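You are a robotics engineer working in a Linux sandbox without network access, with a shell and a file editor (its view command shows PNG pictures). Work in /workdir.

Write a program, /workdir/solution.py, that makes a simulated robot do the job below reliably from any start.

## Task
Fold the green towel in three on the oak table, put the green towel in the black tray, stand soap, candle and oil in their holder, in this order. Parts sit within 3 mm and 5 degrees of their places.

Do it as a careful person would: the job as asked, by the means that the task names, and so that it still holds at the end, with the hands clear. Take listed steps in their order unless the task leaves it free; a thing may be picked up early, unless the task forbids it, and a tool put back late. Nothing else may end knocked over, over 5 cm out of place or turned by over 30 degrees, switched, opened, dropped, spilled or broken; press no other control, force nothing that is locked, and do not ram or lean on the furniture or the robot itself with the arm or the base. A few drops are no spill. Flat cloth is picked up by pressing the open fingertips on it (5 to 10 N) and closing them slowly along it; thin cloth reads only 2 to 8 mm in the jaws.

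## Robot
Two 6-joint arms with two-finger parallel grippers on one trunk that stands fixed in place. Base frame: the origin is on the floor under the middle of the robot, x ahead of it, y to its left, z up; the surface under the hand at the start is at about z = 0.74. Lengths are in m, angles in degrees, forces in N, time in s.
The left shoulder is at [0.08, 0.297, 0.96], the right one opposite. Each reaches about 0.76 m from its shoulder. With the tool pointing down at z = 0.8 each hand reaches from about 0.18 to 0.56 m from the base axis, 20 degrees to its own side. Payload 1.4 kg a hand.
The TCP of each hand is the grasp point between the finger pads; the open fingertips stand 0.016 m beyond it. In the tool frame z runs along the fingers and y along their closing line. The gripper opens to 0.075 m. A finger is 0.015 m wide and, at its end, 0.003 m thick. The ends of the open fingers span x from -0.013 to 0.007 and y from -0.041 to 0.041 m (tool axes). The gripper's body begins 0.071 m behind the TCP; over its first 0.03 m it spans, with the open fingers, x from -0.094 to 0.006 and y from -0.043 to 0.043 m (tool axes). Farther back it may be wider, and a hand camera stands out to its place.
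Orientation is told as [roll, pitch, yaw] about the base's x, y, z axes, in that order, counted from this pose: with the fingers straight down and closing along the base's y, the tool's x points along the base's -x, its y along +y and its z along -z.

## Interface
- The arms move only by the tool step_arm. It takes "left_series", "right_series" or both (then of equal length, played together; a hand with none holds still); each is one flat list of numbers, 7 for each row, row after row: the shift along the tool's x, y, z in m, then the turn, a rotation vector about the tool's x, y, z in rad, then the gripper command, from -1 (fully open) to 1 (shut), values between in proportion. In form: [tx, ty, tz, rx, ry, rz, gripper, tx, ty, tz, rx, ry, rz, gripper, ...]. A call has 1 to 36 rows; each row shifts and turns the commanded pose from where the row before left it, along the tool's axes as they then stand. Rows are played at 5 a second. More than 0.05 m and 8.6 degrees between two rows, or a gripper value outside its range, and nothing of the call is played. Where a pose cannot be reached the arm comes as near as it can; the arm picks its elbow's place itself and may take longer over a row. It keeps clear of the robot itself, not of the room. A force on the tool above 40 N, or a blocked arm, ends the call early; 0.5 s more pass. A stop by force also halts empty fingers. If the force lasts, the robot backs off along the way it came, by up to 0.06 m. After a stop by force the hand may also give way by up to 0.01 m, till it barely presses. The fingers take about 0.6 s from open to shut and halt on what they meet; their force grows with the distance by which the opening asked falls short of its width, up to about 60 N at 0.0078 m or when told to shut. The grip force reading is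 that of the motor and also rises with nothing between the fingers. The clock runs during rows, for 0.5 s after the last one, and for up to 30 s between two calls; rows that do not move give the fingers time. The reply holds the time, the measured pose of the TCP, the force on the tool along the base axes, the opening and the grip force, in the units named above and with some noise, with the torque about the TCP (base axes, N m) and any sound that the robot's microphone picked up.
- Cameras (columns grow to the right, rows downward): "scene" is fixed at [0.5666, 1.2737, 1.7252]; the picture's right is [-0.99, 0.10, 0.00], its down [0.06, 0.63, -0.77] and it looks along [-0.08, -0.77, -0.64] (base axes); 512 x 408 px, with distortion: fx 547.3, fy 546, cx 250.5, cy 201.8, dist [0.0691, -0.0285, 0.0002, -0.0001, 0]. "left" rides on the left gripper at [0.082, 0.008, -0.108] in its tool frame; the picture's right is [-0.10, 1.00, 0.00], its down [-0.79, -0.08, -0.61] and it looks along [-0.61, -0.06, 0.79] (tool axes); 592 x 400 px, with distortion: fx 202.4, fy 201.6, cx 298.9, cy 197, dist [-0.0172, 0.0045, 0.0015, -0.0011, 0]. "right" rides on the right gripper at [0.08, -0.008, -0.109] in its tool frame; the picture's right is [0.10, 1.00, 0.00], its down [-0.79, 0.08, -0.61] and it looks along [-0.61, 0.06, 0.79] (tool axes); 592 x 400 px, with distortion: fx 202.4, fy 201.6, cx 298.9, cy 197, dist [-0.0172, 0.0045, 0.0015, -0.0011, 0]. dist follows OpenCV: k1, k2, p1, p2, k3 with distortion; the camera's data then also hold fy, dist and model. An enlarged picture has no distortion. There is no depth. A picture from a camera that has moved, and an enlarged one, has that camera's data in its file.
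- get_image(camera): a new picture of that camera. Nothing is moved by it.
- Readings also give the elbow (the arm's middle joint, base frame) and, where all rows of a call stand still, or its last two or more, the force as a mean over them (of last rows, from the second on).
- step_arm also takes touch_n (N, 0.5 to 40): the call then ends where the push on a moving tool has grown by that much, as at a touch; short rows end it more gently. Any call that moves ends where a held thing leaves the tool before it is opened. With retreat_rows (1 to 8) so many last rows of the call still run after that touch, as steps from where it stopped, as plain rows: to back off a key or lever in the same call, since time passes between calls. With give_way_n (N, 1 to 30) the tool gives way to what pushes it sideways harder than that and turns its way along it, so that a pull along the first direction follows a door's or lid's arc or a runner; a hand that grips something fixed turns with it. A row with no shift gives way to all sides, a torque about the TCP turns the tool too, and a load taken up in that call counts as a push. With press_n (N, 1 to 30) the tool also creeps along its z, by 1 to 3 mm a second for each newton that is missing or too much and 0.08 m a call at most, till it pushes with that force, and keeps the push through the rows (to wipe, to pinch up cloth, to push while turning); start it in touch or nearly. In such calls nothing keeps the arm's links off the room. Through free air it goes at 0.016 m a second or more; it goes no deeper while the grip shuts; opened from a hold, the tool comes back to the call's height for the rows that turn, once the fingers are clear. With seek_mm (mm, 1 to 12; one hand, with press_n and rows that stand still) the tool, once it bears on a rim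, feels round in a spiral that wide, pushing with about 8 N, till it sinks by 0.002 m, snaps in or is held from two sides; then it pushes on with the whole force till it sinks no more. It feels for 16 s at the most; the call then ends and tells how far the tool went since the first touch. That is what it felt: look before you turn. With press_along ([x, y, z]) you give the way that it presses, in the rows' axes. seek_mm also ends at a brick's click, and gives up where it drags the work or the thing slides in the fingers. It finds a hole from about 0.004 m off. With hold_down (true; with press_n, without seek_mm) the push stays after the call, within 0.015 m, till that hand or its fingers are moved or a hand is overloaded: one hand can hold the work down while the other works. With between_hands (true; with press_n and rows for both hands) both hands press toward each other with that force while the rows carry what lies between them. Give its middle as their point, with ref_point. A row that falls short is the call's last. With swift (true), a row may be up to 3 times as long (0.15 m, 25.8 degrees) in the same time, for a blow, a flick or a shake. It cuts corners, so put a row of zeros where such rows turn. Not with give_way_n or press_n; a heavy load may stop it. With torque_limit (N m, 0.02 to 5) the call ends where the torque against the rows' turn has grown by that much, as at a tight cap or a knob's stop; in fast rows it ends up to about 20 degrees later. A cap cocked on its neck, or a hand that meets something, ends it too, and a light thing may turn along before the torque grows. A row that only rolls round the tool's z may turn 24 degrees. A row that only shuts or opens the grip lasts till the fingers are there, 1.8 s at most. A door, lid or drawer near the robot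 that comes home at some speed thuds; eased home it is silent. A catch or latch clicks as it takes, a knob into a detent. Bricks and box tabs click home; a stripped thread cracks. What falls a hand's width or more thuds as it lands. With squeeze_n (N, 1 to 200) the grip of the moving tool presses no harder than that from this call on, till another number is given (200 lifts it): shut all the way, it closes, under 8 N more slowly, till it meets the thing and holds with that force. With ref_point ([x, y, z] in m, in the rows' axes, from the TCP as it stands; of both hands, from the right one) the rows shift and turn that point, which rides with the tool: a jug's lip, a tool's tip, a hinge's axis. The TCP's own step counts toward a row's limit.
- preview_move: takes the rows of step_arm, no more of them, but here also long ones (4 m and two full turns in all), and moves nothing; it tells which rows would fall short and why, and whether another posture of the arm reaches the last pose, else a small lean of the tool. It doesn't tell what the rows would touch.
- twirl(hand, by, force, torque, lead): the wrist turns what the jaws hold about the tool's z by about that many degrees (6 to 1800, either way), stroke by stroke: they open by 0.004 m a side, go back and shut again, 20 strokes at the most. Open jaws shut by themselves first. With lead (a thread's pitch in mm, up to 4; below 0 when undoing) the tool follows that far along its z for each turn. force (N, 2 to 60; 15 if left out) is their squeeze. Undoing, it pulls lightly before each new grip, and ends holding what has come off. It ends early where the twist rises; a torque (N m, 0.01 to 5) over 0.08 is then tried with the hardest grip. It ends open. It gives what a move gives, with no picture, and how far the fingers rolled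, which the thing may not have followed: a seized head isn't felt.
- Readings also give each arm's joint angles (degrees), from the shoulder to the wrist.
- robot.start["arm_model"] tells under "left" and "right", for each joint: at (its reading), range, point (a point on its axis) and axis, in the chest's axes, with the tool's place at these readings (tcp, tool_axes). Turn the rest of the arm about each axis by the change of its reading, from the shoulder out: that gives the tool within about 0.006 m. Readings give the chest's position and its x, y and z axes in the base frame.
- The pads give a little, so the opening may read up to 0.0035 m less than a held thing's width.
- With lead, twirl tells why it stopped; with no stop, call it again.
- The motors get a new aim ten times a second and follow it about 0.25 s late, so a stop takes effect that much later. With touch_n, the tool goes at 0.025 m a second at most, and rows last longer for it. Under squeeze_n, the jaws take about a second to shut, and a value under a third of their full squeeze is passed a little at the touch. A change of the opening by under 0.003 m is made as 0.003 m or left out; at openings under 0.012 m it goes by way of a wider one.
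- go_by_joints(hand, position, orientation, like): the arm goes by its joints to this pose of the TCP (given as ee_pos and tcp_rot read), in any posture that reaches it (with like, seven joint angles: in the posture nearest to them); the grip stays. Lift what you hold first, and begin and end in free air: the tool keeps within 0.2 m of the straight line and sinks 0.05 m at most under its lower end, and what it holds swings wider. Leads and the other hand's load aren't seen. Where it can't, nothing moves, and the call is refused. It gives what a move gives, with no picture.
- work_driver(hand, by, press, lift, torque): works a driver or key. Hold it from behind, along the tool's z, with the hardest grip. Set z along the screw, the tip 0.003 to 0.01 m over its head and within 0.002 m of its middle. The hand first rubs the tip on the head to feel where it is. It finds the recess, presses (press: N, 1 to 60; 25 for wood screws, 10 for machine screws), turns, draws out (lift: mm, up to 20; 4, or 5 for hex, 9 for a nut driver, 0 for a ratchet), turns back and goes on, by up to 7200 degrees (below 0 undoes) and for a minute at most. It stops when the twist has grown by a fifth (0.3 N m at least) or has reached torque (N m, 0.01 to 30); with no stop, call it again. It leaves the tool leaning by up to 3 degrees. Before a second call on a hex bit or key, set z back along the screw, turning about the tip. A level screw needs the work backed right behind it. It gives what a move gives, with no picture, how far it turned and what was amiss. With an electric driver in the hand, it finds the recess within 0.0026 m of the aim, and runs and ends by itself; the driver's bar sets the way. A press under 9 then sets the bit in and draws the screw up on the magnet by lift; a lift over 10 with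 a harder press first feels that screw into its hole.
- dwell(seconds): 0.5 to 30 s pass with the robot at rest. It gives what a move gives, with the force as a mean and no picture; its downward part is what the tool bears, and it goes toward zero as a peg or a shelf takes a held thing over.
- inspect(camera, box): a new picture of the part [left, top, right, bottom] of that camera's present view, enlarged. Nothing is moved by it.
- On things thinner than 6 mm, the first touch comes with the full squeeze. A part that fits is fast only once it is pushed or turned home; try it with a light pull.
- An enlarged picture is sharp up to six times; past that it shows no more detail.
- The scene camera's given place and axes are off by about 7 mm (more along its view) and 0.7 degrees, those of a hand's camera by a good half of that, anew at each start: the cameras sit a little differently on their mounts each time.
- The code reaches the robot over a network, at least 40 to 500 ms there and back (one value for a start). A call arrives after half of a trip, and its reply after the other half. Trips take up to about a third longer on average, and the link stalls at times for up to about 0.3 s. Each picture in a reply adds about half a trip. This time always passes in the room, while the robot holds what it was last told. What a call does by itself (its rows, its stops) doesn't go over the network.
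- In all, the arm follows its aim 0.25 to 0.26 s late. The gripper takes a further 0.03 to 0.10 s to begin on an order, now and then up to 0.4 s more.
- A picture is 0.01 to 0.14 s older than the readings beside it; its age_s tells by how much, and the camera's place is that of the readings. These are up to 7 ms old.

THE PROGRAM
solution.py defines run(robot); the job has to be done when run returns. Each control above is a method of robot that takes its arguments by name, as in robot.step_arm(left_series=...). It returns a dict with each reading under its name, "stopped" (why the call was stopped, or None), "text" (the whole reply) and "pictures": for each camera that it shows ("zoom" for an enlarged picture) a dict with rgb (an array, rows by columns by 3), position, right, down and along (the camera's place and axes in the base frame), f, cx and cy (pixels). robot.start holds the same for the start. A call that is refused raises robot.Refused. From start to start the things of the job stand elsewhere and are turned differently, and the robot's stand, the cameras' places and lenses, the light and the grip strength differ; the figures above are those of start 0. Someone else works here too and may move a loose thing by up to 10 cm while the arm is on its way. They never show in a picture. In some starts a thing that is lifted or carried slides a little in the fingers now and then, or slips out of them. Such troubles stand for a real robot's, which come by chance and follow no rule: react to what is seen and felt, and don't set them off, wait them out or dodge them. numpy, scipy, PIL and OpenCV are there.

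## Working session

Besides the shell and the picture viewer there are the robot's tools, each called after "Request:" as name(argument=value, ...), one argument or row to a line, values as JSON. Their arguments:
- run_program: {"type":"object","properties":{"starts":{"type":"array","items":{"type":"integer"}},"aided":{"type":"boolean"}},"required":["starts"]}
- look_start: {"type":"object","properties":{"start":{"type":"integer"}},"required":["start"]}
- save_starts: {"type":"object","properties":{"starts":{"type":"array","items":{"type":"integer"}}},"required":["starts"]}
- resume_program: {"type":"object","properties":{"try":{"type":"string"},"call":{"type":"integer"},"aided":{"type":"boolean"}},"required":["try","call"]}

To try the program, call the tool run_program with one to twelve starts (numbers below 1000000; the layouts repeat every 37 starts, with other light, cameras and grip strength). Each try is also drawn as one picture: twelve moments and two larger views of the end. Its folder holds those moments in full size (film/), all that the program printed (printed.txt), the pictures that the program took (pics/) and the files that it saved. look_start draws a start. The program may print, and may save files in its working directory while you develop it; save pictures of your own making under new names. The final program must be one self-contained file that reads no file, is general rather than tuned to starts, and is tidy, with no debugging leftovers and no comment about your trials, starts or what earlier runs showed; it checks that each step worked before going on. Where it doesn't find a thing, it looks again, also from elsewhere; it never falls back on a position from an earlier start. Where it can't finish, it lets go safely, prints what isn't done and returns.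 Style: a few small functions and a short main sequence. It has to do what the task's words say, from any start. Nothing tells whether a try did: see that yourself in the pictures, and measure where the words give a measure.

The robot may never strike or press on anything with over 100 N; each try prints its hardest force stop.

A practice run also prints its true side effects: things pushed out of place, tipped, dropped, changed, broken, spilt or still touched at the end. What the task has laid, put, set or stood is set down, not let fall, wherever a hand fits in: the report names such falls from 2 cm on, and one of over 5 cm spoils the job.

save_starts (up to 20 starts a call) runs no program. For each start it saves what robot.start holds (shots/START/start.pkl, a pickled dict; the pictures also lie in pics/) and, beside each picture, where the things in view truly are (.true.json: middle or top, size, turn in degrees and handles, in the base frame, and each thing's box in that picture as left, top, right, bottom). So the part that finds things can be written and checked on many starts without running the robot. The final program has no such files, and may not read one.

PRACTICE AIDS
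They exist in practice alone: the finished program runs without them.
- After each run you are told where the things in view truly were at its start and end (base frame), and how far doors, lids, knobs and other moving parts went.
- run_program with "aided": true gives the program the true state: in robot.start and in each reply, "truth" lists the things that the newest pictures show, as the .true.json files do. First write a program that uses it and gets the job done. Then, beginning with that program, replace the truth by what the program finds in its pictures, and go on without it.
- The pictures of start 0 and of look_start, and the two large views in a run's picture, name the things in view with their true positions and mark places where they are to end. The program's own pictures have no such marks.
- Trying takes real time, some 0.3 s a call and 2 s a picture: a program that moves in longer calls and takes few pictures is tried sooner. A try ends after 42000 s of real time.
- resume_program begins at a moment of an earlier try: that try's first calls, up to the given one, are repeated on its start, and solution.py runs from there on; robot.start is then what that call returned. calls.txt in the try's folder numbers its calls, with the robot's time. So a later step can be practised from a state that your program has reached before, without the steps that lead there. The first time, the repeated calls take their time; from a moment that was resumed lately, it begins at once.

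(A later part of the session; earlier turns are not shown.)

Request:
run_program(
  starts=[2000,2001,2002,2003,2004,2005,2006,2007,2008,2009,2010,2011],
)

```text
start 2000: the program ran to its end; ended at 463 s after 269 calls; force stops 0; side effects: none; picture: runs/061_start2000/film.png
truly, at the start (base frame, m): green towel middle [0.449, -0.256, 0.768], its own corners [[0.366, -0.158, 0.749], [0.45, -0.19, 0.743], [0.549, -0.366, 0.745], [0.5, -0.192, 0.743]], 20% lying open; oak table top [0.485, -0.23, 0.74], turned 90.0 degrees; guest tray top [0.483, -0.527, 0.745], turned -81.0 degrees; stone holder middle [0.495, 0.221, 0.755], turned 19.0 degrees; guest soap middle [0.361, 0.308, 0.77], turned 167.0 degrees; votive candle middle [0.221, 0.019, 0.767], turned 157.0 degrees; bath oil middle [0.31, 0.051, 0.782], turned 117.0 degrees; black tray middle [0.483, -0.527, 0.751], turned -81.0 degrees
truly, at the end (base frame, m): green towel middle [0.486, -0.512, 0.754], its own corners [[0.643, -0.542, 0.754], [0.353, -0.602, 0.756], [0.35, -0.449, 0.766], [0.645, -0.442, 0.765]], 37% lying open; oak table top [0.485, -0.23, 0.74], turned 90.0 degrees; guest tray top [0.483, -0.527, 0.745], turned -81.0 degrees; stone holder middle [0.495, 0.221, 0.755], turned 19.0 degrees; guest soap middle [0.484, 0.255, 0.786], turned -161.0 degrees; votive candle middle [0.476, 0.193, 0.783], turned 158.0 degrees; bath oil middle [0.534, 0.213, 0.798], turned 144.0 degrees

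start 2001: the program ran to its end; ended at 540 s after 304 calls; force stops 0; side effects: none; picture: runs/061_start2001/film.png
truly, at the start (base frame, m): green towel middle [0.495, 0.007, 0.765], its own corners [[0.396, 0.096, 0.749], [0.494, 0.069, 0.743], [0.59, -0.104, 0.757], [0.513, 0.061, 0.745]], 22% lying open; oak table top [0.585, -0.03, 0.74], turned 90.0 degrees; guest tray top [0.56, -0.461, 0.745], turned -98.0 degrees; stone holder middle [0.607, 0.215, 0.755], turned 162.0 degrees; guest soap middle [0.36, 0.472, 0.77], turned -100.0 degrees; votive candle middle [0.469, 0.422, 0.767], turned 140.0 degrees; bath oil middle [0.326, 0.18, 0.782], turned 167.0 degrees
truly, at the end (base frame, m): green towel middle [0.567, -0.459, 0.755], its own corners [[0.703, -0.545, 0.753], [0.41, -0.499, 0.755], [0.458, -0.351, 0.758], [0.74, -0.434, 0.765]], 34% lying open; oak table top [0.585, -0.03, 0.74], turned 90.0 degrees; guest tray top [0.56, -0.461, 0.745], turned -98.0 degrees; stone holder middle [0.608, 0.215, 0.755], turned 162.0 degrees; guest soap middle [0.597, 0.182, 0.786], turned 162.0 degrees; votive candle middle [0.641, 0.227, 0.783], turned 80.0 degrees; bath oil middle [0.583, 0.244, 0.798], turned 119.0 degrees

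start 2002: the program ran to its end; ended at 498 s after 272 calls; force stops 0; side effects: none; picture: runs/061_start2002/film.png
truly, at the start (base frame, m): green towel middle [0.45, -0.233, 0.769], its own corners [[0.353, -0.155, 0.745], [0.444, -0.173, 0.743], [0.565, -0.335, 0.743], [0.446, -0.179, 0.75]], 18% lying open; guest tray top [0.391, -0.51, 0.745], turned -76.0 degrees; stone holder middle [0.61, 0.078, 0.755], turned 145.0 degrees; guest soap middle [0.4, 0.297, 0.77], turned -114.0 degrees; votive candle middle [0.356, 0.04, 0.767], turned -137.0 degrees; bath oil middle [0.227, 0.203, 0.782], turned -74.0 degrees; black tray middle [0.391, -0.51, 0.751], turned -76.0 degrees
truly, at the end (base frame, m): green towel middle [0.383, -0.506, 0.754], its own corners [[0.54, -0.533, 0.753], [0.252, -0.602, 0.758], [0.241, -0.446, 0.777], [0.537, -0.418, 0.764]], 37% lying open; oak table top [0.485, -0.23, 0.74], turned 90.0 degrees; guest tray top [0.391, -0.51, 0.745], turned -76.0 degrees; stone holder middle [0.61, 0.078, 0.755], turned 145.0 degrees; guest soap middle [0.59, 0.049, 0.786], turned 145.0 degrees; votive candle middle [0.645, 0.079, 0.783], turned -108.0 degrees; bath oil middle [0.595, 0.113, 0.798], turned -79.0 degrees; black pebble middle [0.31, 0.631, 0.748], turned -93.0 degrees

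start 2003: the program ran to its end; ended at 937 s after 457 calls; force stops 0; side effects: none; picture: runs/061_start2003/film.png
truly, at the start (base frame, m): green towel middle [0.397, -0.396, 0.767], its own corners [[0.334, -0.284, 0.748], [0.423, -0.357, 0.743], [0.445, -0.537, 0.747], [0.429, -0.342, 0.748]], 21% lying open; oak table top [0.485, -0.33, 0.74], turned 90.0 degrees; guest tray top [0.355, -0.763, 0.745], turned -83.0 degrees; stone holder middle [0.618, -0.02, 0.755], turned 7.0 degrees; guest soap middle [0.258, 0.164, 0.77], turned -63.0 degrees; votive candle middle [0.42, 0.029, 0.767], turned 154.0 degrees; bath oil middle [0.253, 0.029, 0.782], turned 84.0 degrees; black pebble middle [0.31, 0.531, 0.748], turned -93.0 degrees; red pebble middle [0.395, 0.538, 0.749], turned -95.0 degrees; candle cup middle [0.48, 0.53, 0.746], turned 90.0 degrees; candle cup middle [0.48, 0.61, 0.746], turned 90.0 degrees; grey pebble middle [0.311, 0.674, 0.749], turned -86.0 degrees; white pebble middle [0.394, 0.685, 0.748], turned -84.0 degrees; tea light middle [0.555, 0.61, 0.748], turned 90.0 degrees; yellow pebble middle [0.48, 0.706, 0.748], turned -88.0 degrees
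truly, at the end (base frame, m): green towel middle [0.348, -0.754, 0.755], its own corners [[0.488, -0.778, 0.753], [0.21, -0.841, 0.756], [0.207, -0.684, 0.771], [0.502, -0.664, 0.758]], 36% lying open; oak table top [0.485, -0.33, 0.74], turned 90.0 degrees; guest tray top [0.355, -0.763, 0.745], turned -83.0 degrees; stone holder middle [0.618, -0.02, 0.755], turned 7.0 degrees; guest soap middle [0.615, 0.014, 0.786], turned 7.0 degrees; votive candle middle [0.593, -0.043, 0.783], turned 156.0 degrees; bath oil middle [0.654, -0.036, 0.798], turned 88.0 degrees
Trouble: the soap has slid in the fingers
Trouble: a move was stopped: stopped in row 4 (left hand): the held thing left the tool; the commanded pose is now the measured one
Trouble: the soap has slid in the fingers
Trouble: the candle is not where it was

start 2004: the program ran to its end; ended at 522 s after 258 calls; force stops 0; side effects: none; picture: runs/061_start2004/film.png
truly, at the start (base frame, m): green towel middle [0.605, -0.078, 0.766], its own corners [[0.525, 0.021, 0.75], [0.62, -0.018, 0.743], [0.687, -0.198, 0.746], [0.606, 0.013, 0.743]], 19% lying open; guest tray top [0.557, -0.501, 0.745], turned -88.0 degrees; stone holder middle [0.418, 0.226, 0.755], turned 162.0 degrees; guest soap middle [0.452, 0.429, 0.77], turned 35.0 degrees; votive candle middle [0.47, 0.349, 0.767], turned 36.0 degrees; bath oil middle [0.496, 0.116, 0.782], turned -87.0 degrees
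truly, at the end (base frame, m): green towel middle [0.565, -0.483, 0.757], its own corners [[0.714, -0.526, 0.754], [0.421, -0.556, 0.755], [0.439, -0.397, 0.764], [0.723, -0.423, 0.749]], 34% lying open; oak table top [0.635, -0.08, 0.74], turned 90.0 degrees; guest tray top [0.557, -0.501, 0.745], turned -88.0 degrees; stone holder middle [0.418, 0.226, 0.755], turned 162.0 degrees; guest soap middle [0.408, 0.192, 0.786], turned -18.0 degrees; votive candle middle [0.452, 0.237, 0.783], turned 52.0 degrees; bath oil middle [0.394, 0.255, 0.798], turned -108.0 degrees

start 2005: the program ran to its end; ended at 473 s after 287 calls; force stops 0; side effects: none; picture: runs/061_start2005/film.png
truly, at the start (base frame, m): green towel middle [0.499, -0.104, 0.767], its own corners [[0.389, -0.048, 0.748], [0.488, -0.049, 0.743], [0.633, -0.168, 0.743], [0.49, -0.038, 0.743]], 20% lying open; oak table top [0.535, -0.08, 0.74], turned 90.0 degrees; guest tray top [0.411, -0.38, 0.745], turned -78.0 degrees; stone holder middle [0.415, 0.319, 0.755], turned 80.0 degrees; guest soap middle [0.458, 0.11, 0.77], turned 178.0 degrees; votive candle middle [0.263, 0.16, 0.767], turned 29.0 degrees; bath oil middle [0.318, 0.295, 0.782], turned 87.0 degrees; black pebble middle [0.359, 0.781, 0.748], turned -93.0 degrees; black tray middle [0.411, -0.38, 0.751], turned -78.0 degrees
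truly, at the end (base frame, m): green towel middle [0.411, -0.361, 0.755], its own corners [[0.566, -0.384, 0.754], [0.28, -0.46, 0.756], [0.272, -0.307, 0.775], [0.56, -0.274, 0.754]], 36% lying open; oak table top [0.535, -0.08, 0.74], turned 90.0 degrees; guest tray top [0.411, -0.38, 0.745], turned -78.0 degrees; stone holder middle [0.415, 0.319, 0.755], turned 80.0 degrees; guest soap middle [0.38, 0.325, 0.786], turned -99.0 degrees; votive candle middle [0.432, 0.287, 0.783], turned -2.0 degrees; bath oil middle [0.442, 0.348, 0.798], turned 145.0 degrees

start 2006: the program ran to its end; ended at 612 s after 346 calls; force stops 1, the hardest at 40 N; side effects: none; picture: runs/061_start2006/film.png
truly, at the start (base frame, m): green towel middle [0.514, -0.101, 0.768], its own corners [[0.476, 0.019, 0.748], [0.55, -0.053, 0.743], [0.563, -0.237, 0.743], [0.589, -0.06, 0.743]], 19% lying open; oak table top [0.534, -0.152, 0.74], turned 45.0 degrees; guest tray top [0.209, -0.346, 0.745], turned -117.0 degrees; stone holder middle [0.771, 0.251, 0.755], turned 135.0 degrees; guest soap middle [0.642, 0.251, 0.77], turned 148.0 degrees; votive candle middle [0.506, 0.114, 0.767], turned -49.0 degrees; bath oil middle [0.453, 0.194, 0.782], turned 94.0 degrees; black tray middle [0.209, -0.346, 0.751], turned -117.0 degrees
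truly, at the end (base frame, m): green towel middle [0.215, -0.36, 0.754], its own corners [[0.118, -0.237, 0.756], [0.372, -0.376, 0.752], [0.325, -0.494, 0.772], [0.06, -0.375, 0.771]], 36% lying open; oak table top [0.534, -0.152, 0.74], turned 45.0 degrees; guest tray top [0.219, -0.355, 0.745], turned -117.0 degrees; stone holder middle [0.762, 0.255, 0.755], turned 135.0 degrees; guest soap middle [0.737, 0.231, 0.786], turned 135.0 degrees; votive candle middle [0.795, 0.25, 0.783], turned 61.0 degrees; bath oil middle [0.752, 0.292, 0.798], turned 132.0 degrees; black tray middle [0.219, -0.355, 0.751], turned -117.0 degrees
Trouble: the oil has slid in the fingers
Trouble: a move was stopped: stopped in row 14 (left hand): the force on the tool passed its limit at 40 N (the readings are from after the stop); the commanded pose is now the measured one

start 2007: the program ran to its end; ended at 647 s after 291 calls; force stops 0; side effects: none; picture: runs/061_start2007/film.png
truly, at the start (base frame, m): green towel middle [0.592, -0.071, 0.766], its own corners [[0.498, 0.009, 0.746], [0.585, -0.012, 0.743], [0.704, -0.171, 0.744], [0.615, -0.007, 0.743]], 20% lying open; oak table top [0.635, -0.08, 0.74], turned 90.0 degrees; guest tray top [0.53, -0.383, 0.745], turned -73.0 degrees; stone holder middle [0.738, 0.379, 0.755], turned -12.0 degrees; guest soap middle [0.537, 0.248, 0.77], turned 114.0 degrees; votive candle middle [0.373, 0.225, 0.767], turned -131.0 degrees; bath oil middle [0.512, 0.148, 0.782], turned -179.0 degrees; black pebble middle [0.459, 0.781, 0.748], turned -93.0 degrees; red pebble middle [0.545, 0.789, 0.749], turned -95.0 degrees
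truly, at the end (base frame, m): green towel middle [0.533, -0.363, 0.757], its own corners [[0.69, -0.348, 0.753], [0.423, -0.479, 0.759], [0.383, -0.331, 0.768], [0.654, -0.244, 0.748]], 34% lying open; oak table top [0.635, -0.08, 0.74], turned 90.0 degrees; guest tray top [0.53, -0.383, 0.745], turned -73.0 degrees; stone holder middle [0.714, 0.37, 0.755], turned -1.0 degrees; guest soap middle [0.715, 0.405, 0.786], turned 179.0 degrees; votive candle middle [0.686, 0.35, 0.783], turned -30.0 degrees; bath oil middle [0.745, 0.349, 0.798], turned 158.0 degrees

start 2008: the program ran to its end; ended at 488 s after 266 calls; force stops 0; side effects: none; picture: runs/061_start2008/film.png
truly, at the start (base frame, m): green towel middle [0.401, -0.114, 0.768], its own corners [[0.36, 0.003, 0.743], [0.426, -0.079, 0.743], [0.443, -0.258, 0.744], [0.422, -0.063, 0.743]], 20% lying open; oak table top [0.535, -0.08, 0.74], turned 90.0 degrees; guest tray top [0.49, -0.521, 0.745], turned -82.0 degrees; stone holder middle [0.521, 0.131, 0.755], turned 88.0 degrees; guest soap middle [0.563, 0.296, 0.77], turned -6.0 degrees; votive candle middle [0.375, 0.419, 0.767], turned -61.0 degrees; bath oil middle [0.279, 0.32, 0.782], turned -113.0 degrees
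truly, at the end (base frame, m): green towel middle [0.485, -0.51, 0.755], its own corners [[0.642, -0.554, 0.754], [0.346, -0.591, 0.757], [0.351, -0.437, 0.776], [0.635, -0.44, 0.748]], 36% lying open; oak table top [0.535, -0.08, 0.74], turned 90.0 degrees; guest tray top [0.49, -0.521, 0.745], turned -82.0 degrees; stone holder middle [0.521, 0.131, 0.755], turned 88.0 degrees; guest soap middle [0.486, 0.133, 0.786], turned -92.0 degrees; votive candle middle [0.541, 0.103, 0.783], turned -165.0 degrees; bath oil middle [0.543, 0.163, 0.798], turned -27.0 degrees
Trouble: the candle is not where it was

start 2009: the program ran to its end; ended at 862 s after 394 calls; force stops 0; side effects: none; picture: runs/061_start2009/film.png
truly, at the start (base frame, m): green towel middle [0.382, -0.141, 0.77], its own corners [[0.313, -0.024, 0.748], [0.412, -0.091, 0.743], [0.445, -0.27, 0.743], [0.434, -0.096, 0.753]], 19% lying open; oak table top [0.485, -0.13, 0.74], turned 90.0 degrees; guest tray top [0.46, -0.472, 0.745], turned -81.0 degrees; stone holder middle [0.561, 0.3, 0.755], turned -90.0 degrees; guest soap middle [0.314, 0.153, 0.77], turned 59.0 degrees; votive candle middle [0.432, 0.199, 0.767], turned -56.0 degrees; bath oil middle [0.393, 0.057, 0.782], turned -24.0 degrees
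truly, at the end (base frame, m): green towel middle [0.467, -0.466, 0.755], its own corners [[0.334, -0.402, 0.772], [0.63, -0.396, 0.765], [0.626, -0.475, 0.756], [0.336, -0.535, 0.754]], 38% lying open; oak table top [0.485, -0.13, 0.74], turned 90.0 degrees; guest tray top [0.46, -0.472, 0.745], turned -81.0 degrees; stone holder middle [0.561, 0.3, 0.755], turned -90.0 degrees; guest soap middle [0.596, 0.3, 0.786], turned 90.0 degrees; votive candle middle [0.54, 0.327, 0.783], turned -87.0 degrees; bath oil middle [0.541, 0.267, 0.798], turned 99.0 degrees; black pebble middle [0.309, 0.731, 0.748], turned -93.0 degrees
Trouble: the towel does not lie open

start 2010: the program ran to its end; ended at 1234 s after 795 calls; force stops 0; side effects: none; picture: runs/061_start2010/film.png
truly, at the start (base frame, m): green towel middle [0.524, -0.047, 0.769], its own corners [[0.459, 0.063, 0.743], [0.543, -0.007, 0.743], [0.587, -0.179, 0.743], [0.603, -0.001, 0.744]], 19% lying open; guest tray top [0.466, -0.406, 0.745], turned -83.0 degrees; stone holder middle [0.476, 0.332, 0.755], turned -138.0 degrees; guest soap middle [0.291, 0.345, 0.77], turned 80.0 degrees; votive candle middle [0.333, 0.243, 0.767], turned -171.0 degrees; bath oil middle [0.349, 0.348, 0.782], turned 150.0 degrees; black pebble middle [0.359, 0.781, 0.748], turned -93.0 degrees; red pebble middle [0.445, 0.789, 0.749], turned -95.0 degrees; candle cup middle [0.53, 0.78, 0.746], turned 90.0 degrees; grey pebble middle [0.36, 0.924, 0.749], turned -86.0 degrees; candle cup middle [0.53, 0.86, 0.746], turned 90.0 degrees
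truly, at the end (base frame, m): green towel middle [0.457, -0.39, 0.755], its own corners [[0.612, -0.44, 0.754], [0.316, -0.47, 0.756], [0.314, -0.323, 0.773], [0.61, -0.311, 0.763]], 35% lying open; guest tray top [0.466, -0.406, 0.745], turned -83.0 degrees; stone holder middle [0.476, 0.332, 0.755], turned -138.0 degrees; guest soap middle [0.5, 0.305, 0.786], turned 41.0 degrees; votive candle middle [0.483, 0.367, 0.783], turned -67.0 degrees; bath oil middle [0.438, 0.324, 0.798], turned -171.0 degrees
Trouble: a move was stopped: stopped in row 4 (left hand): the held thing left the tool; the commanded pose is now the measured one
Trouble: the soap has slid in the fingers
Trouble: the candle has slid in the fingers
Trouble: the candle has slid in the fingers
Trouble: the candle has slid in the fingers

start 2011: the program ran to its end; ended at 674 s after 338 calls; force stops 0; side effects: none; picture: runs/061_start2011/film.png
truly, at the start (base frame, m): green towel middle [0.469, -0.099, 0.765], its own corners [[0.353, -0.045, 0.748], [0.461, -0.045, 0.743], [0.6, -0.168, 0.747], [0.479, -0.032, 0.75]], 22% lying open; oak table top [0.535, -0.08, 0.74], turned 90.0 degrees; guest tray top [0.475, -0.432, 0.745], turned -71.0 degrees; stone holder middle [0.438, 0.415, 0.755], turned 68.0 degrees; guest soap middle [0.454, 0.261, 0.77], turned 58.0 degrees; votive candle middle [0.411, 0.117, 0.767], turned -176.0 degrees; bath oil middle [0.289, 0.164, 0.782], turned 98.0 degrees; black tray middle [0.475, -0.432, 0.751], turned -71.0 degrees
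truly, at the end (base frame, m): green towel middle [0.47, -0.422, 0.754], its own corners [[0.35, -0.531, 0.756], [0.631, -0.434, 0.751], [0.607, -0.309, 0.751], [0.32, -0.378, 0.768]], 37% lying open; oak table top [0.535, -0.08, 0.74], turned 90.0 degrees; guest tray top [0.475, -0.432, 0.745], turned -71.0 degrees; stone holder middle [0.438, 0.415, 0.755], turned 68.0 degrees; guest soap middle [0.406, 0.429, 0.786], turned 67.0 degrees; votive candle middle [0.447, 0.382, 0.783], turned 134.0 degrees; bath oil middle [0.47, 0.438, 0.798], turned 174.0 degrees
Trouble: the candle is not where it was
Trouble: the oil has slid in the fingers
```

```bash
cd /workdir; cp solution.py solution_061.py; cp -r dev dev_061; ls runs/061_start2000 runs/061_start2000/film | tr '\n' ' '; grep -n "^PLACES\|^SEATS\|^TRAY_\|^HOLDER_" dev/p*.py; cat > dev/t54.py <<'EOF'
import sys,numpy as np
# start; towel corners (8 numbers); tray x y turn; holder x y turn; soap x y turn; candle x y; oil x y
def loc(p,f):
    a=np.radians(f[2]); d=np.array(p).reshape(-1,2)-f[:2]; return np.c_[d@[np.cos(a),np.sin(a)],d@[-np.sin(a),np.cos(a)]]
for l in sys.stdin:
    v=np.array(l.split(),float)
    print(int(v[0]),'corners in tray',loc(v[1:9],v[9:12]).round().astype(int).tolist(),'items',loc(np.r_[v[15:17],v[18:22]],v[12:15]).round(1).tolist(),(v[17]-v[14]+90)%180-90)
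EOF
python dev/t54.py <<'EOF'
2000 643 -542 353 -602 350 -449 645 -442 483 -527 -81 495 221 19 484 255 -161 476 193 534 213
2001 703 -545 410 -499 458 -351 740 -434 560 -461 -98 608 215 162 597 182 162 641 227 583 244
2002 540 -533 252 -602 241 -446 537 -418 391 -510 -76 610 78 145 590 49 145 645 79 595 113
2003 488 -778 210 -841 207 -684 502 -664 355 -763 -83 618 -20 7 615 14 7 593 -43 654 -36
2004 714 -526 421 -556 439 -397 723 -423 557 -501 -88 418 226 162 408 192 -18 452 237 394 255
2005 566 -384 280 -460 272 -307 560 -274 411 -380 -78 415 319 80 380 325 -99 432 287 442 348
2006 118 -237 372 -376 325 -494 60 -375 219 -355 -117 762 255 135 737 231 135 795 250 752 292
2007 690 -348 423 -479 383 -331 654 -244 530 -383 -73 714 370 -1 715 405 179 686 350 745 349
2008 642 -554 346 -591 351 -437 635 -440 490 -521 -82 521 131 88 486 133 -92 541 103 543 163
2009 334 -402 630 -396 626 -475 336 -535 460 -472 -81 561 300 -90 596 300 90 540 327 541 267
2010 612 -440 316 -470 314 -323 610 -311 466 -406 -83 476 332 -138 500 305 41 483 367 438 324
2011 350 -531 631 -434 607 -309 320 -378 475 -432 -71 438 415 68 406 429 67 447 382 470 438
EOF
```

```text
runs/061_start2000: calls.txt film film.png pics printed.txt solution.py  runs/061_start2000/film: 00_0s.png 01_30s.png 02_59s.png 03_95s.png 04_137s.png 05_175s.png 06_210s.png 07_278s.png 08_336s.png 09_385s.png 10_419s.png 11_463s.png dev/p0_core.py:14:TRAY_SIZE = (0.359, 0.229)
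dev/p0_core.py:15:TRAY_FLOOR, TRAY_RIM = TABLE + 0.005, TABLE + 0.022
dev/p2_things.py:5:HOLDER_SIZE, PLATE = (0.128, 0.109), 0.015
dev/p2_things.py:7:SEATS = {"soap": (0.0, 0.0354), "candle": (-0.0282, -0.0208), "oil": (0.033, -0.0206)}
2000 corners in tray [[40, 156], [54, -140], [-98, -119], [-59, 173]] items [[0.7, 35.7], [-27.1, -20.3], [34.3, -20.3]] 0.0
2001 corners in tray [[63, 153], [59, -143], [-95, -116], [-52, 174]] items [[0.3, 34.8], [-27.7, -21.6], [32.7, -19.9]] 0.0
2002 corners in tray [[58, 139], [56, -157], [-98, -130], [-54, 164]] items [[-0.3, 35.2], [-28.1, -20.9], [32.4, -20.1]] 0.0
2003 corners in tray [[31, 130], [60, -153], [-96, -137], [-80, 158]] items [[1.2, 34.1], [-27.6, -19.8], [33.8, -20.3]] 0.0
2004 corners in tray [[30, 156], [50, -138], [-108, -114], [-72, 169]] items [[-1.0, 35.4], [-28.9, -21.0], [31.8, -20.2]] 0.0
2005 corners in tray [[36, 151], [51, -145], [-100, -121], [-73, 168]] items [[-0.2, 35.5], [-28.6, -22.3], [33.2, -21.6]] 1.0
2006 corners in tray [[-59, -144], [-51, 146], [76, 158], [90, -133]] items [[0.7, 34.6], [-26.9, -19.8], [33.2, -19.1]] 0.0
2007 corners in tray [[13, 163], [61, -130], [-93, -125], [-97, 159]] items [[0.4, 35.0], [-27.6, -20.5], [31.4, -20.5]] 0.0
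2008 corners in tray [[54, 146], [49, -152], [-103, -126], [-60, 155]] items [[0.8, 35.0], [-27.3, -21.0], [32.7, -20.9]] 0.0
2009 corners in tray [[-89, -113], [-48, 180], [29, 163], [43, -132]] items [[0.0, 35.0], [-27.0, -21.0], [33.0, -20.0]] 0.0
2010 corners in tray [[52, 141], [45, -157], [-101, -141], [-77, 155]] items [[0.2, 36.1], [-28.6, -21.3], [33.6, -19.5]] -1.0
2011 corners in tray [[53, -150], [53, 147], [-73, 165], [-102, -129]] items [[1.0, 34.9], [-27.2, -20.7], [33.3, -21.1]] -1.0
```

```bash
cd /workdir; ls runs | tail -15; ls runs/061_start2000 runs/061_start2000/film; wc solution.py; cmp solution.py solution_061.py && echo same
```

```text
060_start70
060_start71
060_start72
061_start2000
061_start2001
061_start2002
061_start2003
061_start2004
061_start2005
061_start2006
061_start2007
061_start2008
061_start2009
061_start2010
061_start2011
runs/061_start2000:
calls.txt
film
film.png
pics
printed.txt
solution.py

runs/061_start2000/film:
00_0s.png
01_30s.png
02_59s.png
03_95s.png
04_137s.png
05_175s.png
06_210s.png
07_278s.png
08_336s.png
09_385s.png
10_419s.png
11_463s.png
  2282  13998 109453 solution.py
same
```

```bash
cd /workdir; sed -n 1,520p solution.py
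```

```text
"""Fold the towel in three, lay it in the tray, then stand soap, candle and oil in their holder."""
from collections import namedtuple
from functools import cached_property, lru_cache
from itertools import chain, permutations, product

import cv2
import numpy as np
from scipy import ndimage, optimize
from scipy.spatial import ConvexHull, distance
from scipy.spatial.transform import Rotation

TABLE = 0.74
TABLE_SIZE = (0.69, 1.18)
TRAY_SIZE = (0.359, 0.229)
TRAY_FLOOR, TRAY_RIM = TABLE + 0.005, TABLE + 0.022
UP = np.array([0.0, 0.0, 1.0])
DOWN = np.diag([-1.0, 1.0, -1.0])
rad = np.radians


class Failed(Exception):
    """A step did not work."""


# ---------------------------------------------------------------- geometry

def norm(v):
    return float(np.linalg.norm(v))


def unit(v):
    return np.asarray(v, float) / max(norm(v), 1e-12)


def heading(angle):
    return np.array([np.cos(angle), np.sin(angle), 0.0])


def azimuth(v):
    return float(np.arctan2(v[1], v[0]))


def wrap(angle, period=2 * np.pi):
    return (angle + period / 2) % period - period / 2


def at(point, z):
    return np.array([point[0], point[1], z], float)


def turn(vector):
    return cv2.Rodrigues(np.array(vector, float))[0]


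def turn_between(a, b):
    return Rotation.from_matrix(a[:3, :3].T @ b[:3, :3]).as_rotvec()


def pose(p, R=np.eye(3)):
    T = np.eye(4)
    T[:3, :3], T[:3, 3] = R, p
    return T


def motion(x):
    """The pose given by a shift and a rotation vector."""
    return pose(x[:3], turn(x[3:6]))


def upright(p, yaw):
    return pose(p, turn(yaw * UP))


def inverse(T):
    return pose(-T[:3, :3].T @ T[:3, 3], T[:3, :3].T)


def shifted(T, by):
    return pose(T[:3, 3] + by, T[:3, :3])


def blend(a, b, share):
    return pose(a[:3, 3] + share * (b[:3, 3] - a[:3, 3]), a[:3, :3] @ turn(share * turn_between(a, b)))


def apply(T, points):
    return np.asarray(points, float) @ T[:3, :3].T + T[:3, 3]


def tool(yaw, tilt=0.0, toward=None):
    """Tool axes: fingers down, turned by yaw, then leaning by tilt so that they point toward an azimuth."""
    toward = yaw if toward is None else toward
    return turn(tilt * heading(toward - np.pi / 2)) @ turn(yaw * UP) @ DOWN


def outside(T, size, points):
    """Signed distance in the plane from a rectangle to points; below zero inside it."""
    d = np.abs(apply(inverse(T), points)[..., :2]) - np.array(size[:2]) / 2
    return np.linalg.norm(np.maximum(d, 0), axis=-1) + np.minimum(d.max(-1), 0)


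def ring(radius, z, centre=(0, 0), count=32):
    a = np.linspace(0, 2 * np.pi, count, endpoint=False)
    return np.column_stack([centre[0] + radius * np.cos(a), centre[1] + radius * np.sin(a), np.full(count, z)])


def rectangle(size, z=0.0, centre=(0, 0)):
    return np.array([[centre[0] + a * size[0] / 2, centre[1] + b * size[1] / 2, z]
                     for a, b in ((1, 1), (-1, 1), (-1, -1), (1, -1))])


def along_loop(loop, step):
    """Points spread along a closed polygon, and its direction at each."""
    points, ways = [], []
    for a, b in zip(loop, np.roll(loop, -1, 0)):
        count = max(1, round(norm(b - a) / step))
        points += [a + (b - a) * (i + 0.5) / count for i in range(count)]
        ways += [unit(b - a)] * count
    return np.array(points), np.array(ways)


# ---------------------------------------------------------------- kinematics

UPPER_ARM, FOREARM, WRIST_DROP = 0.264, 0.25224, 0.074
WRIST = np.array([-0.044, 0.0, -0.1663])
FOREARM_KINK = rad(13.76)
JOINT_RANGE = rad([[-140, -60, 26, -88, -88, -118], [140, 118, 146, 88, 88, 118]])


def joints_for(shoulder, T, offsets=0.0):
    """Joint angles for a tool pose, and the degrees left to the nearest limit (below zero: out of reach)."""
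    w = apply(T, WRIST) - shoulder
    swing = azimuth(w)
    M = turn(-swing * UP) @ T[:3, :3]
    pitch = np.arctan2(-M[0, 2], -M[2, 2])
    r = np.hypot(w[0], w[1]) - 0.02 + WRIST_DROP * np.sin(pitch)
    h = w[2] + WRIST_DROP * np.cos(pitch)
    c = (r * r + h * h - UPPER_ARM ** 2 - FOREARM ** 2) / (2 * UPPER_ARM * FOREARM)
    bend = np.arccos(np.clip(c, -1, 1))
    lift = np.arctan2(r, h) - np.arctan2(FOREARM * np.sin(bend), UPPER_ARM + FOREARM * np.cos(bend))
    q = np.array([swing, lift, bend, wrap(np.pi + pitch - lift - bend - FOREARM_KINK),
                  np.arcsin(np.clip(M[1, 2], -1, 1)), np.arctan2(-M[1, 0], M[1, 1])])
    slack = np.degrees(min((q - offsets - JOINT_RANGE[0]).min(), (JOINT_RANGE[1] - q + offsets).min()))
    return q, slack - 100 * max(abs(c) - 1, 0)


def pose_for(shoulder, q):
    pitch = q[1] + q[2] + q[3] + FOREARM_KINK - np.pi
    r = 0.02 + UPPER_ARM * np.sin(q[1]) + FOREARM * np.sin(q[1] + q[2]) - WRIST_DROP * np.sin(pitch)
    h = UPPER_ARM * np.cos(q[1]) + FOREARM * np.cos(q[1] + q[2]) - WRIST_DROP * np.cos(pitch)
    R = turn(q[0] * UP) @ turn([0, pitch, 0]) @ turn([q[4], 0, 0]) @ turn(q[5] * UP) @ DOWN
    return pose(shoulder + r * heading(q[0]) + h * UP - R @ WRIST, R)


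# ---------------------------------------------------------------- pictures

WOOD = np.array([1.0, 0.72, 0.42])


def pose_of_picture(picture):
    axes = np.column_stack([picture[key] for key in ("right", "down", "along")])
    return pose(picture["position"], Rotation.from_matrix(axes).as_matrix())


class View:
    """A picture with its camera model and the colour classes of its pixels."""

    def __init__(self, picture, gains=1.0):
        self.rgb = (picture["rgb"] * (np.ones(3) * gains / 255)).astype(np.float32)
        self.size = np.array(self.rgb.shape[1::-1])
        self.stated = self.T = pose_of_picture(picture)
        self.f = np.array([picture["f"], picture.get("fy", picture["f"])], float)
        self.c = np.array([picture["cx"], picture["cy"]], float)
        self.dist = np.array(picture.get("dist", np.zeros(5)), float)
        self.hidden = np.zeros(self.rgb.shape[:2], bool)

    def pixels(self, points, T=None):
        local = apply(inverse(self.T if T is None else T), points)
        x, y = np.moveaxis(local[..., :2] / np.maximum(local[..., 2:], 1e-3), -1, 0)
        k1, k2, p1, p2, k3 = self.dist
        r2 = np.minimum(x * x + y * y, 4.0)
        gain = 1 + r2 * (k1 + r2 * (k2 + r2 * k3))
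        near = r2 < 4.0
        u = x * gain + near * (2 * p1 * x * y + p2 * (r2 + 2 * x * x))
        v = y * gain + near * (2 * p2 * x * y + p1 * (r2 + 2 * y * y))
        return np.stack([u, v], -1) * self.f + self.c

    def rays(self, pixels):
        plain = (np.asarray(pixels, float) - self.c) / self.f
        flat = cv2.undistortPoints(plain.reshape(-1, 1, 2), np.eye(3), self.dist).reshape(plain.shape)
        return np.concatenate([flat, np.ones_like(flat[..., :1])], -1) @ self.T[:3, :3].T

    def on_plane(self, pixels, z=TABLE):
        rays = self.rays(pixels)
        return self.T[:3, 3] + rays * (z - self.T[2, 3]) / np.minimum(rays[..., 2:], -1e-3)

    def shows(self, pixels, border=0):
        return np.all((pixels >= border) & (pixels <= self.size - 1 - border), axis=-1)

    def scale(self, point):
        """Pixels per metre at a point."""
        return self.f[0] / max(apply(inverse(self.T), point)[2], 0.02)

    def cover(self, points, border=0):
        """The pixels covered by the convex hull of some points, with a border so many pixels wide."""
        image = np.zeros(self.size[::-1], np.uint8)
        loop = cv2.convexHull(np.clip(self.pixels(points), -1e4, 1e4).round().astype(np.int32))
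        cv2.fillConvexPoly(image, loop, 1)
        cv2.polylines(image, [loop], True, 1, int(np.clip(2 * border, 1, 250)))
        return image > 0

    @cached_property
    def smooth(self):
        return cv2.split(cv2.GaussianBlur(self.rgb, (0, 0), 0.7))

    @cached_property
    def hsv(self):
        return cv2.split(cv2.cvtColor(cv2.merge(self.smooth), cv2.COLOR_RGB2HSV))

    def mask(self, colour):
        h, s, v = self.hsv
        return {"wood": lambda: (h > 26) & (h < 40) & (s > 0.49) & (s < 0.75) & (v > 0.3),
                "bare": lambda: (h > 22) & (h < 42) & (s > 0.46) & (v > 0.2),
                "black": lambda: (v < 0.2) | ((s < 0.4) & (v < 0.62) & ((h < 50) | (s < 0.15))),
                "towel": lambda: (h > 38) & (h < 170) & (np.log(cv2.merge(self.smooth) + 0.02) @ [-0.62, 1, -0.38] > 0.06),
                "hem": lambda: (h > 20) & (h < 70) & (s > 0.1) & (s < 0.46) & (v > 0.3),
                "soap": lambda: (h > 265) & (h < 358) & (s > 0.12) & (s < 0.55) & (v > 0.2),
                "candle": lambda: ((h < 21) | (h > 355)) & (s > 0.58) & (v > 0.25),
                "oil": lambda: (h > 205) & (h < 262) & (s > 0.35) & (v > 0.12)}[colour]()

    def contrast(self, name):
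        """An image in which the named thing is brighter than what lies round it; what is hidden is left out."""
        r, g, b = self.smooth
        image = {"table": lambda: r - b, "tray": lambda: b - r, "holder": lambda: b, "stone": lambda: b / (g + 0.1),
                 "soap": lambda: np.clip(3 * (b - g) / (r + g + b + 0.1), -0.15, 0.12),
                 "candle": lambda: np.clip((r - 1.5 * g) / (r + g + 0.1), -0.03, 0.2),
                 "oil": lambda: np.clip((b - 0.42 * r) / (r + b + 0.04) + np.maximum(0.5 - r / np.median(r), 0), -0.03, 0.35),
                 }[name]()
        return np.where(self.hidden, np.nan, image)


def sample(image, pixels):
    """Values of an image at pixels, zero outside of it."""
    pixels = np.clip(pixels, -1e4, 1e4).astype(np.float32)
    grid = pixels if pixels.ndim == 3 else pixels[None]
    values = cv2.remap(np.asarray(image, np.float32), grid, None, cv2.INTER_LINEAR)
    return values if pixels.ndim == 3 else values[0]


def plan_grid(T, half, step):
    """A square grid of points in the x-y plane of a pose; columns run along its x."""
    line = np.arange(-round(half / step), round(half / step) + 1) * step
    x, y = np.meshgrid(line, line)
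    return apply(T, np.stack([x, y, 0 * x], -1))


def white_balance(picture):
    """Gains that give the oak its usual colour in this camera."""
    view = View(picture)
    colours = sample(view.rgb, view.pixels(plan_grid(pose([0.53, -0.1, TABLE]), 0.25, 0.005))).reshape(-1, 3)
    oak = colours[(colours[:, 0] > 1.5 * colours[:, 2]) & (colours[:, 0] > 1.15 * colours[:, 1]) & (colours[:, 0] > 0.3)]
    return WOOD / np.median(oak / oak[:, :1], axis=0) if len(oak) > 50 else np.ones(3)


def blobs(mask, least):
    """Pixel lists of a mask's connected parts, the largest first."""
    count, labels, stats, _ = cv2.connectedComponentsWithStats(mask.astype(np.uint8))
    order = sorted(range(1, count), key=lambda i: -stats[i, cv2.CC_STAT_AREA])
    return [np.argwhere(labels == i)[:, ::-1].astype(float) for i in order if stats[i, cv2.CC_STAT_AREA] >= least]


def hull_middle(pixels):
    """Centre and area of the convex hull of some pixels."""
    m = cv2.moments(cv2.convexHull((pixels - pixels[0]).astype(np.float32)))
    return pixels[0] + np.array([m["m10"], m["m01"]]) / max(m["m00"], 1e-9), m["m00"]


# ---------------------------------------------------------------- cameras and arms

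TIP, WIDEST = 0.016, 0.075
CAMERA_PLACE = np.array([0.081, 0.0, -0.109])
DECK, POSTS = np.array([0.17, 0.44, 0.872]), np.array([[0.06, 0.3], [0.0, 0.0], [0.06, -0.3]])
ELBOW_ROOM = 0.012
USUAL_SAG = rad([0.3, 0.25, 0.6, 0.3])


class Camera:
    """Takes pictures and gives them their calibrated pose."""

    def __init__(self, robot, name, leeway):
        self.robot, self.name = robot, name
        self.leeway, self.errors = leeway, np.zeros(len(leeway))
        self.first = pose_of_picture(robot.start["pictures"][name])
        self.gains = white_balance(robot.start["pictures"][name])

    def look(self):
        return self.view_of(self.robot.get_image(camera=self.name)["pictures"][self.name])

    def zoom(self, view, points):
        """An enlarged picture of the part of the present view that holds some points."""
        pixels = np.clip(view.pixels(points), 0, view.size - 1)
        half = (view.size - 1) / 2 * np.clip((np.ptp(pixels, axis=0) / view.size).max(), 1 / 6, 1)
        middle = np.clip((pixels.min(0) + pixels.max(0)) / 2, half, view.size - 1 - half)
        reply = self.robot.inspect(camera=self.name, box=[int(v) for v in np.r_[middle - half, middle + half]])
        return self.view_of(reply["pictures"]["zoom"], view)

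    def view_of(self, picture, whole=None):
        view = View(picture, self.gains)
        view.source, view.lens = self, (whole or view).stated
        view.T = self.camera_pose(view)
        return view


class SceneCamera(Camera):
    def __init__(self, robot):
        super().__init__(robot, "scene", np.r_[0.007, 0.007, 0.012, rad([0.7, 0.7, 0.7, 1.5])])

    def camera_pose(self, view):
        return upright(0, self.errors[6]) @ self.first @ motion(self.errors) @ inverse(self.first) @ view.stated


def gravity_loads(q):
    """How hard gravity turns the four joints that carry the hand, each on a scale of about one."""
    pitch = q[1] + q[2] + q[3] + FOREARM_KINK - np.pi
    hand = -0.8 * np.sin(pitch) - 0.1 * np.cos(pitch)
    fore = np.sin(q[1] + q[2]) + 0.35 * hand
    return np.array([np.sin(q[1]) + 0.6 * fore, fore, hand, -np.sin(q[4]) * np.cos(pitch)])


def hand_parts(width):
    """The two fingers and the body of the gripper, as corners of convex shapes in the tool frame."""
    finger = np.array([[x, width / 2 + y, z] for z, xs, thick in (
        (TIP, (-0.011, 0.005), 0.003), (-0.04, (-0.025, 0.011), 0.017), (-0.064, (-0.03, 0.011), 0.021))
        for x in xs for y in (0, thick)])
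    return finger, finger * [1, -1, 1], np.array(list(product((-0.094, 0.01), (-0.043, 0.043), (-0.067, -0.1))))


CAMERA_BODY = np.array(list(product((0.064, 0.1), (-0.024, 0.024), (-0.095, -0.13))))
ENVELOPE = np.vstack([list(product(np.linspace(*xs, 4), np.linspace(-half, half, 5), zs)) for xs, half, zs in (
    ((-0.011, 0.005), 0.039, [TIP]), ((-0.018, 0.008), 0.046, [-0.012]), ((-0.088, 0.01), 0.062, [-0.047, -0.079]),
    ((0.065, 0.096), 0.008, [-0.112, -0.135]), ((-0.061, -0.027), 0.017, [-0.13, -0.16, -0.19]))])


@lru_cache(None)
def hand_faces(width):
    return [ConvexHull(part).equations for part in hand_parts(width) + (CAMERA_BODY,)]


def clearance(T, width, points):
    """How far a hand with this opening keeps from some points."""
    local = apply(inverse(T), points)
    return min((local @ faces[:, :3].T + faces[:, 3]).max(1).min(initial=1.0) for faces in hand_faces(round(width, 3)))


def lowest_point(T):
    return apply(T, np.vstack(hand_parts(WIDEST) + (CAMERA_BODY,)))[:, 2].min()


class Arm(Camera):
    """An arm with its hand camera. Its errors are those of the joints, their sag, the camera and the shoulder."""

    def __init__(self, robot, name):
        super().__init__(robot, name, np.r_[rad([1.0] * 3 + [2.0] * 3), rad([0.3] * 4), [0.005] * 3, rad([0.4] * 3),
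                                            [0.002] * 3, rad([0.4, 0.9, 0.3])])
        self.side = 1 if name == "left" else -1
        self.shoulder = np.array([0.06, 0.3 * self.side, 0.96])
        self.opening, self.other, self.wall = WIDEST, None, pose([2.0, 0, 0])
        self.take(robot.start)
        self.mount = inverse(self.read) @ self.first

    def take(self, reply):
        axes = Rotation.from_euler("xyz", reply[self.name + "_tcp_rot"], degrees=True).as_matrix() @ DOWN
        self.read = pose(reply[self.name + "_ee_pos"], axes)
        self.width = reply[self.name + "_grip_width"]

    def slip(self, q):
        return self.errors[:6] + np.r_[0, (USUAL_SAG + self.errors[6:10]) * gravity_loads(q), 0]

    def stand(self):
        return pose(self.shoulder) @ motion(self.errors[16:]) @ pose(-self.shoulder)

    def to_true(self, read):
        q = joints_for(self.shoulder, read)[0]
        return self.stand() @ pose_for(self.shoulder, q + self.slip(q))

    def to_read(self, T):
        q = joints_for(self.shoulder, inverse(self.stand()) @ T)[0]
        return pose_for(self.shoulder, q - self.slip(q))

    @property
    def T(self):
        return self.to_true(self.read)

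    @property
    def tip(self):
        return apply(self.T, TIP * UP)

    def hand_pose(self, view):
        return self.to_true(view.lens @ inverse(self.mount))

    def camera_pose(self, view):
        on_mount = pose(CAMERA_PLACE) @ motion(self.errors[10:16]) @ pose(-CAMERA_PLACE) @ self.mount
        return self.hand_pose(view) @ on_mount @ inverse(view.lens) @ view.stated

    def view_of(self, picture, whole=None):
        view = super().view_of(picture, whole)
        view.hand = self.hand_pose(view)
        view.hidden = np.any([view.cover(apply(view.hand, part), view.f[0] / 60) for part in hand_parts(self.width)], 0)
        return view

    def slack(self, T):
        return joints_for(self.shoulder, T, self.errors[:6])[1]

    def within_range(self, read):
        """A pose as read, leant outward about the fingertips or else bent, as far as the joints' ranges ask."""
        tip, axis = pose(apply(read, TIP * UP)), heading(self.bearing(read[:3, 3]) - np.pi / 2)
        leant = (tip @ pose(0, turn(lean * axis)) @ inverse(tip) @ read for lean in rad(np.arange(0, 15, 0.5)))
        bent = pose_for(self.shoulder, np.clip(joints_for(self.shoulder, read)[0], *JOINT_RANGE))
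        return next((T for T in leant if joints_for(self.shoulder, T)[1] >= 0), bent)

    def bearing(self, point):
        return azimuth(point - self.shoulder)

    def nearer(self, point, reach):
        """The shift toward the shoulder that brings a point within some reach."""
        return min(reach - norm((point - self.shoulder)[:2]), 0) * heading(self.bearing(point))

    def balls(self, T):
        """Balls (x, y, z, radius) that enclose the arm in a pose."""
        q = joints_for(self.shoulder, T)[0]
        out = heading(q[0])
        elbow = self.shoulder + (0.02 + UPPER_ARM * np.sin(q[1])) * out + UPPER_ARM * np.cos(q[1]) * UP
        wrist = elbow + FOREARM * (np.sin(q[1] + q[2]) * out + np.cos(q[1] + q[2]) * UP)
        links = np.vstack([np.linspace(self.shoulder, elbow, 5), np.linspace(elbow, wrist, 6)[1:]])
        hand = apply(T, [WRIST, [-0.044, 0, -0.1], [-0.005, 0, -0.045], [0, 0, 0], [0.03, 0, -0.12], CAMERA_PLACE])
        motor = hand[0] + 0.06 * np.cross(unit(hand[0] - wrist), heading(q[0] + np.pi / 2))
        return np.column_stack([np.vstack([links, motor, hand]), [0.045] * 8 + [0.052, 0.055, 0.045, 0.045, 0.062, 0.042, 0.025, 0.025, 0.034]])

    def reaches(self, T, slack=8):
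        """Whether a pose lies well within the joints' ranges and keeps the hand off the wall and the robot's body."""
        if self.slack(T) < slack or apply(inverse(self.wall) @ T, ENVELOPE)[:, 0].max() > 0:
            return False
        hand = apply(self.to_read(T), ENVELOPE)
        return (np.abs(hand) > DECK).any(1).all() and distance.cdist(hand[:, :2], POSTS).min() > 0.07

    def off_wall(self, T):
        """A pose, drawn back till the whole arm is on this side of the wall."""
        balls = np.vstack([self.balls(T), np.pad(apply(T, ENVELOPE), ((0, 0), (0, 1)))])
        return shifted(T, -(apply(inverse(self.wall), balls[:, :3])[:, 0] + balls[:, 3]).max(initial=0) * self.wall[:3, 0])

    def allows(self, T, slack=8, room=ELBOW_ROOM):
        """Whether it reaches a pose clear of the other arm, as that stands now."""
        return self.reaches(T, slack) and gap_between({self: T, self.other: self.other.T}) > room

    def eased(self, T):
        """A pose, or else the nearest one farther out or farther to the arm's own side that it allows."""
        out, aside = heading(self.bearing(T[:3, 3])), np.array([0.0, self.side, 0.0])
        steps = sorted(product(np.arange(0, 0.11, 0.02), repeat=2), key=sum)
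        return next((U for U in (shifted(T, a * out + b * aside) for a, b in steps) if self.allows(U, 2)), T)

    def leaning(self, point, yaw=None, least=0, slack=8):
        """The pose with the fingertips at a point, leaning out or in no more than it must; None out of reach."""
        toward = self.bearing(point)
        for tilt in rad(np.r_[least:125:2, -2:-40:-2]):
            T = pose(point, tool(toward if yaw is None else yaw, tilt, toward)) @ pose(-TIP * UP)
            if self.slack(T) >= slack:
                return T
        return None

    def raised(self, T, height):
        """A pose lifted till the whole hand is above a height, leaning outward where the reach asks for it."""
        axis, least = heading(self.bearing(T[:3, 3]) - np.pi / 2), min(self.slack(T), 6)
        leant = [pose(T[:3, 3], turn(lean * axis) @ T[:3, :3]) for lean in rad(range(0, 60, 3))]
        lifted = (shifted(U, max(height - lowest_point(U), 0) * UP) for U in leant)
        return next((U for U in lifted if self.slack(U) >= least - 0.01), shifted(T, max(height - lowest_point(T), 0) * UP))

    def parked(self):
        return self.leaning(self.shoulder + 0.25 * heading(self.side * rad(100)) + 0.05 * UP, least=16)

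    def arc(self, T, start=None, count=12):
        """Poses on the way to a pose on which all joints turn evenly."""
        a, b = (joints_for(self.shoulder, end)[0] for end in (self.T if start is None else start, T))
        return [pose_for(self.shoulder, q) for q in np.linspace(a, b, count + 1)[1:]]


def gap_between(poses):
    """How far the two arms keep from each other in the given poses."""
    a, b = (arm.balls(arm.to_read(T)) for arm, T in poses.items())
    return float((np.linalg.norm(a[:, None, :3] - b[:, :3], axis=-1) - a[:, None, 3] - b[:, 3]).min())


# ---------------------------------------------------------------- motion

def play(rows, **options):
    """Play rows of (pose as read, opening) for one arm or both; returns why it stopped early, or None."""
    last = {arm: arm.read for arm in rows}
    for first in range(0, len(next(iter(rows.values()))), 36):
        series = {arm: [] for arm in rows}
        for arm in rows:
            for T, arm.opening in rows[arm][first:first + 36]:
                series[arm] += [*apply(inverse(last[arm]), T[:3, 3]), *turn_between(last[arm], T),
                                np.clip(1 - 2 * arm.opening / WIDEST, -1, 1)]
                last[arm] = T
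        try:
            reply = arm.robot.step_arm(**{a.name + "_series": [float(v) for v in series[a]] for a in rows}, **options)
        except arm.robot.Refused as refusal:
            raise Failed(f"a move was refused: {refusal}")
        for arm in rows:
            arm.take(reply)
        if reply["stopped"]:
            return reply["stopped"]
    return None


def rows_along(paths, step, rest):
    """Rows that take arms in step through lists of true poses, and then let them rest."""
    stations = {arm: [arm.read] + [arm.to_read(T) for T in path] for arm, path in paths.items()}
    lengths = np.max([[max(norm(b[:3, 3] - a[:3, 3]) / step, norm(turn_between(a, b)) / min(0.13, 5 * step), 1e-6)
                       for a, b in zip(poses, poses[1:])] for poses in stations.values()], axis=0)
    marks = np.r_[0, np.cumsum(lengths)]
```

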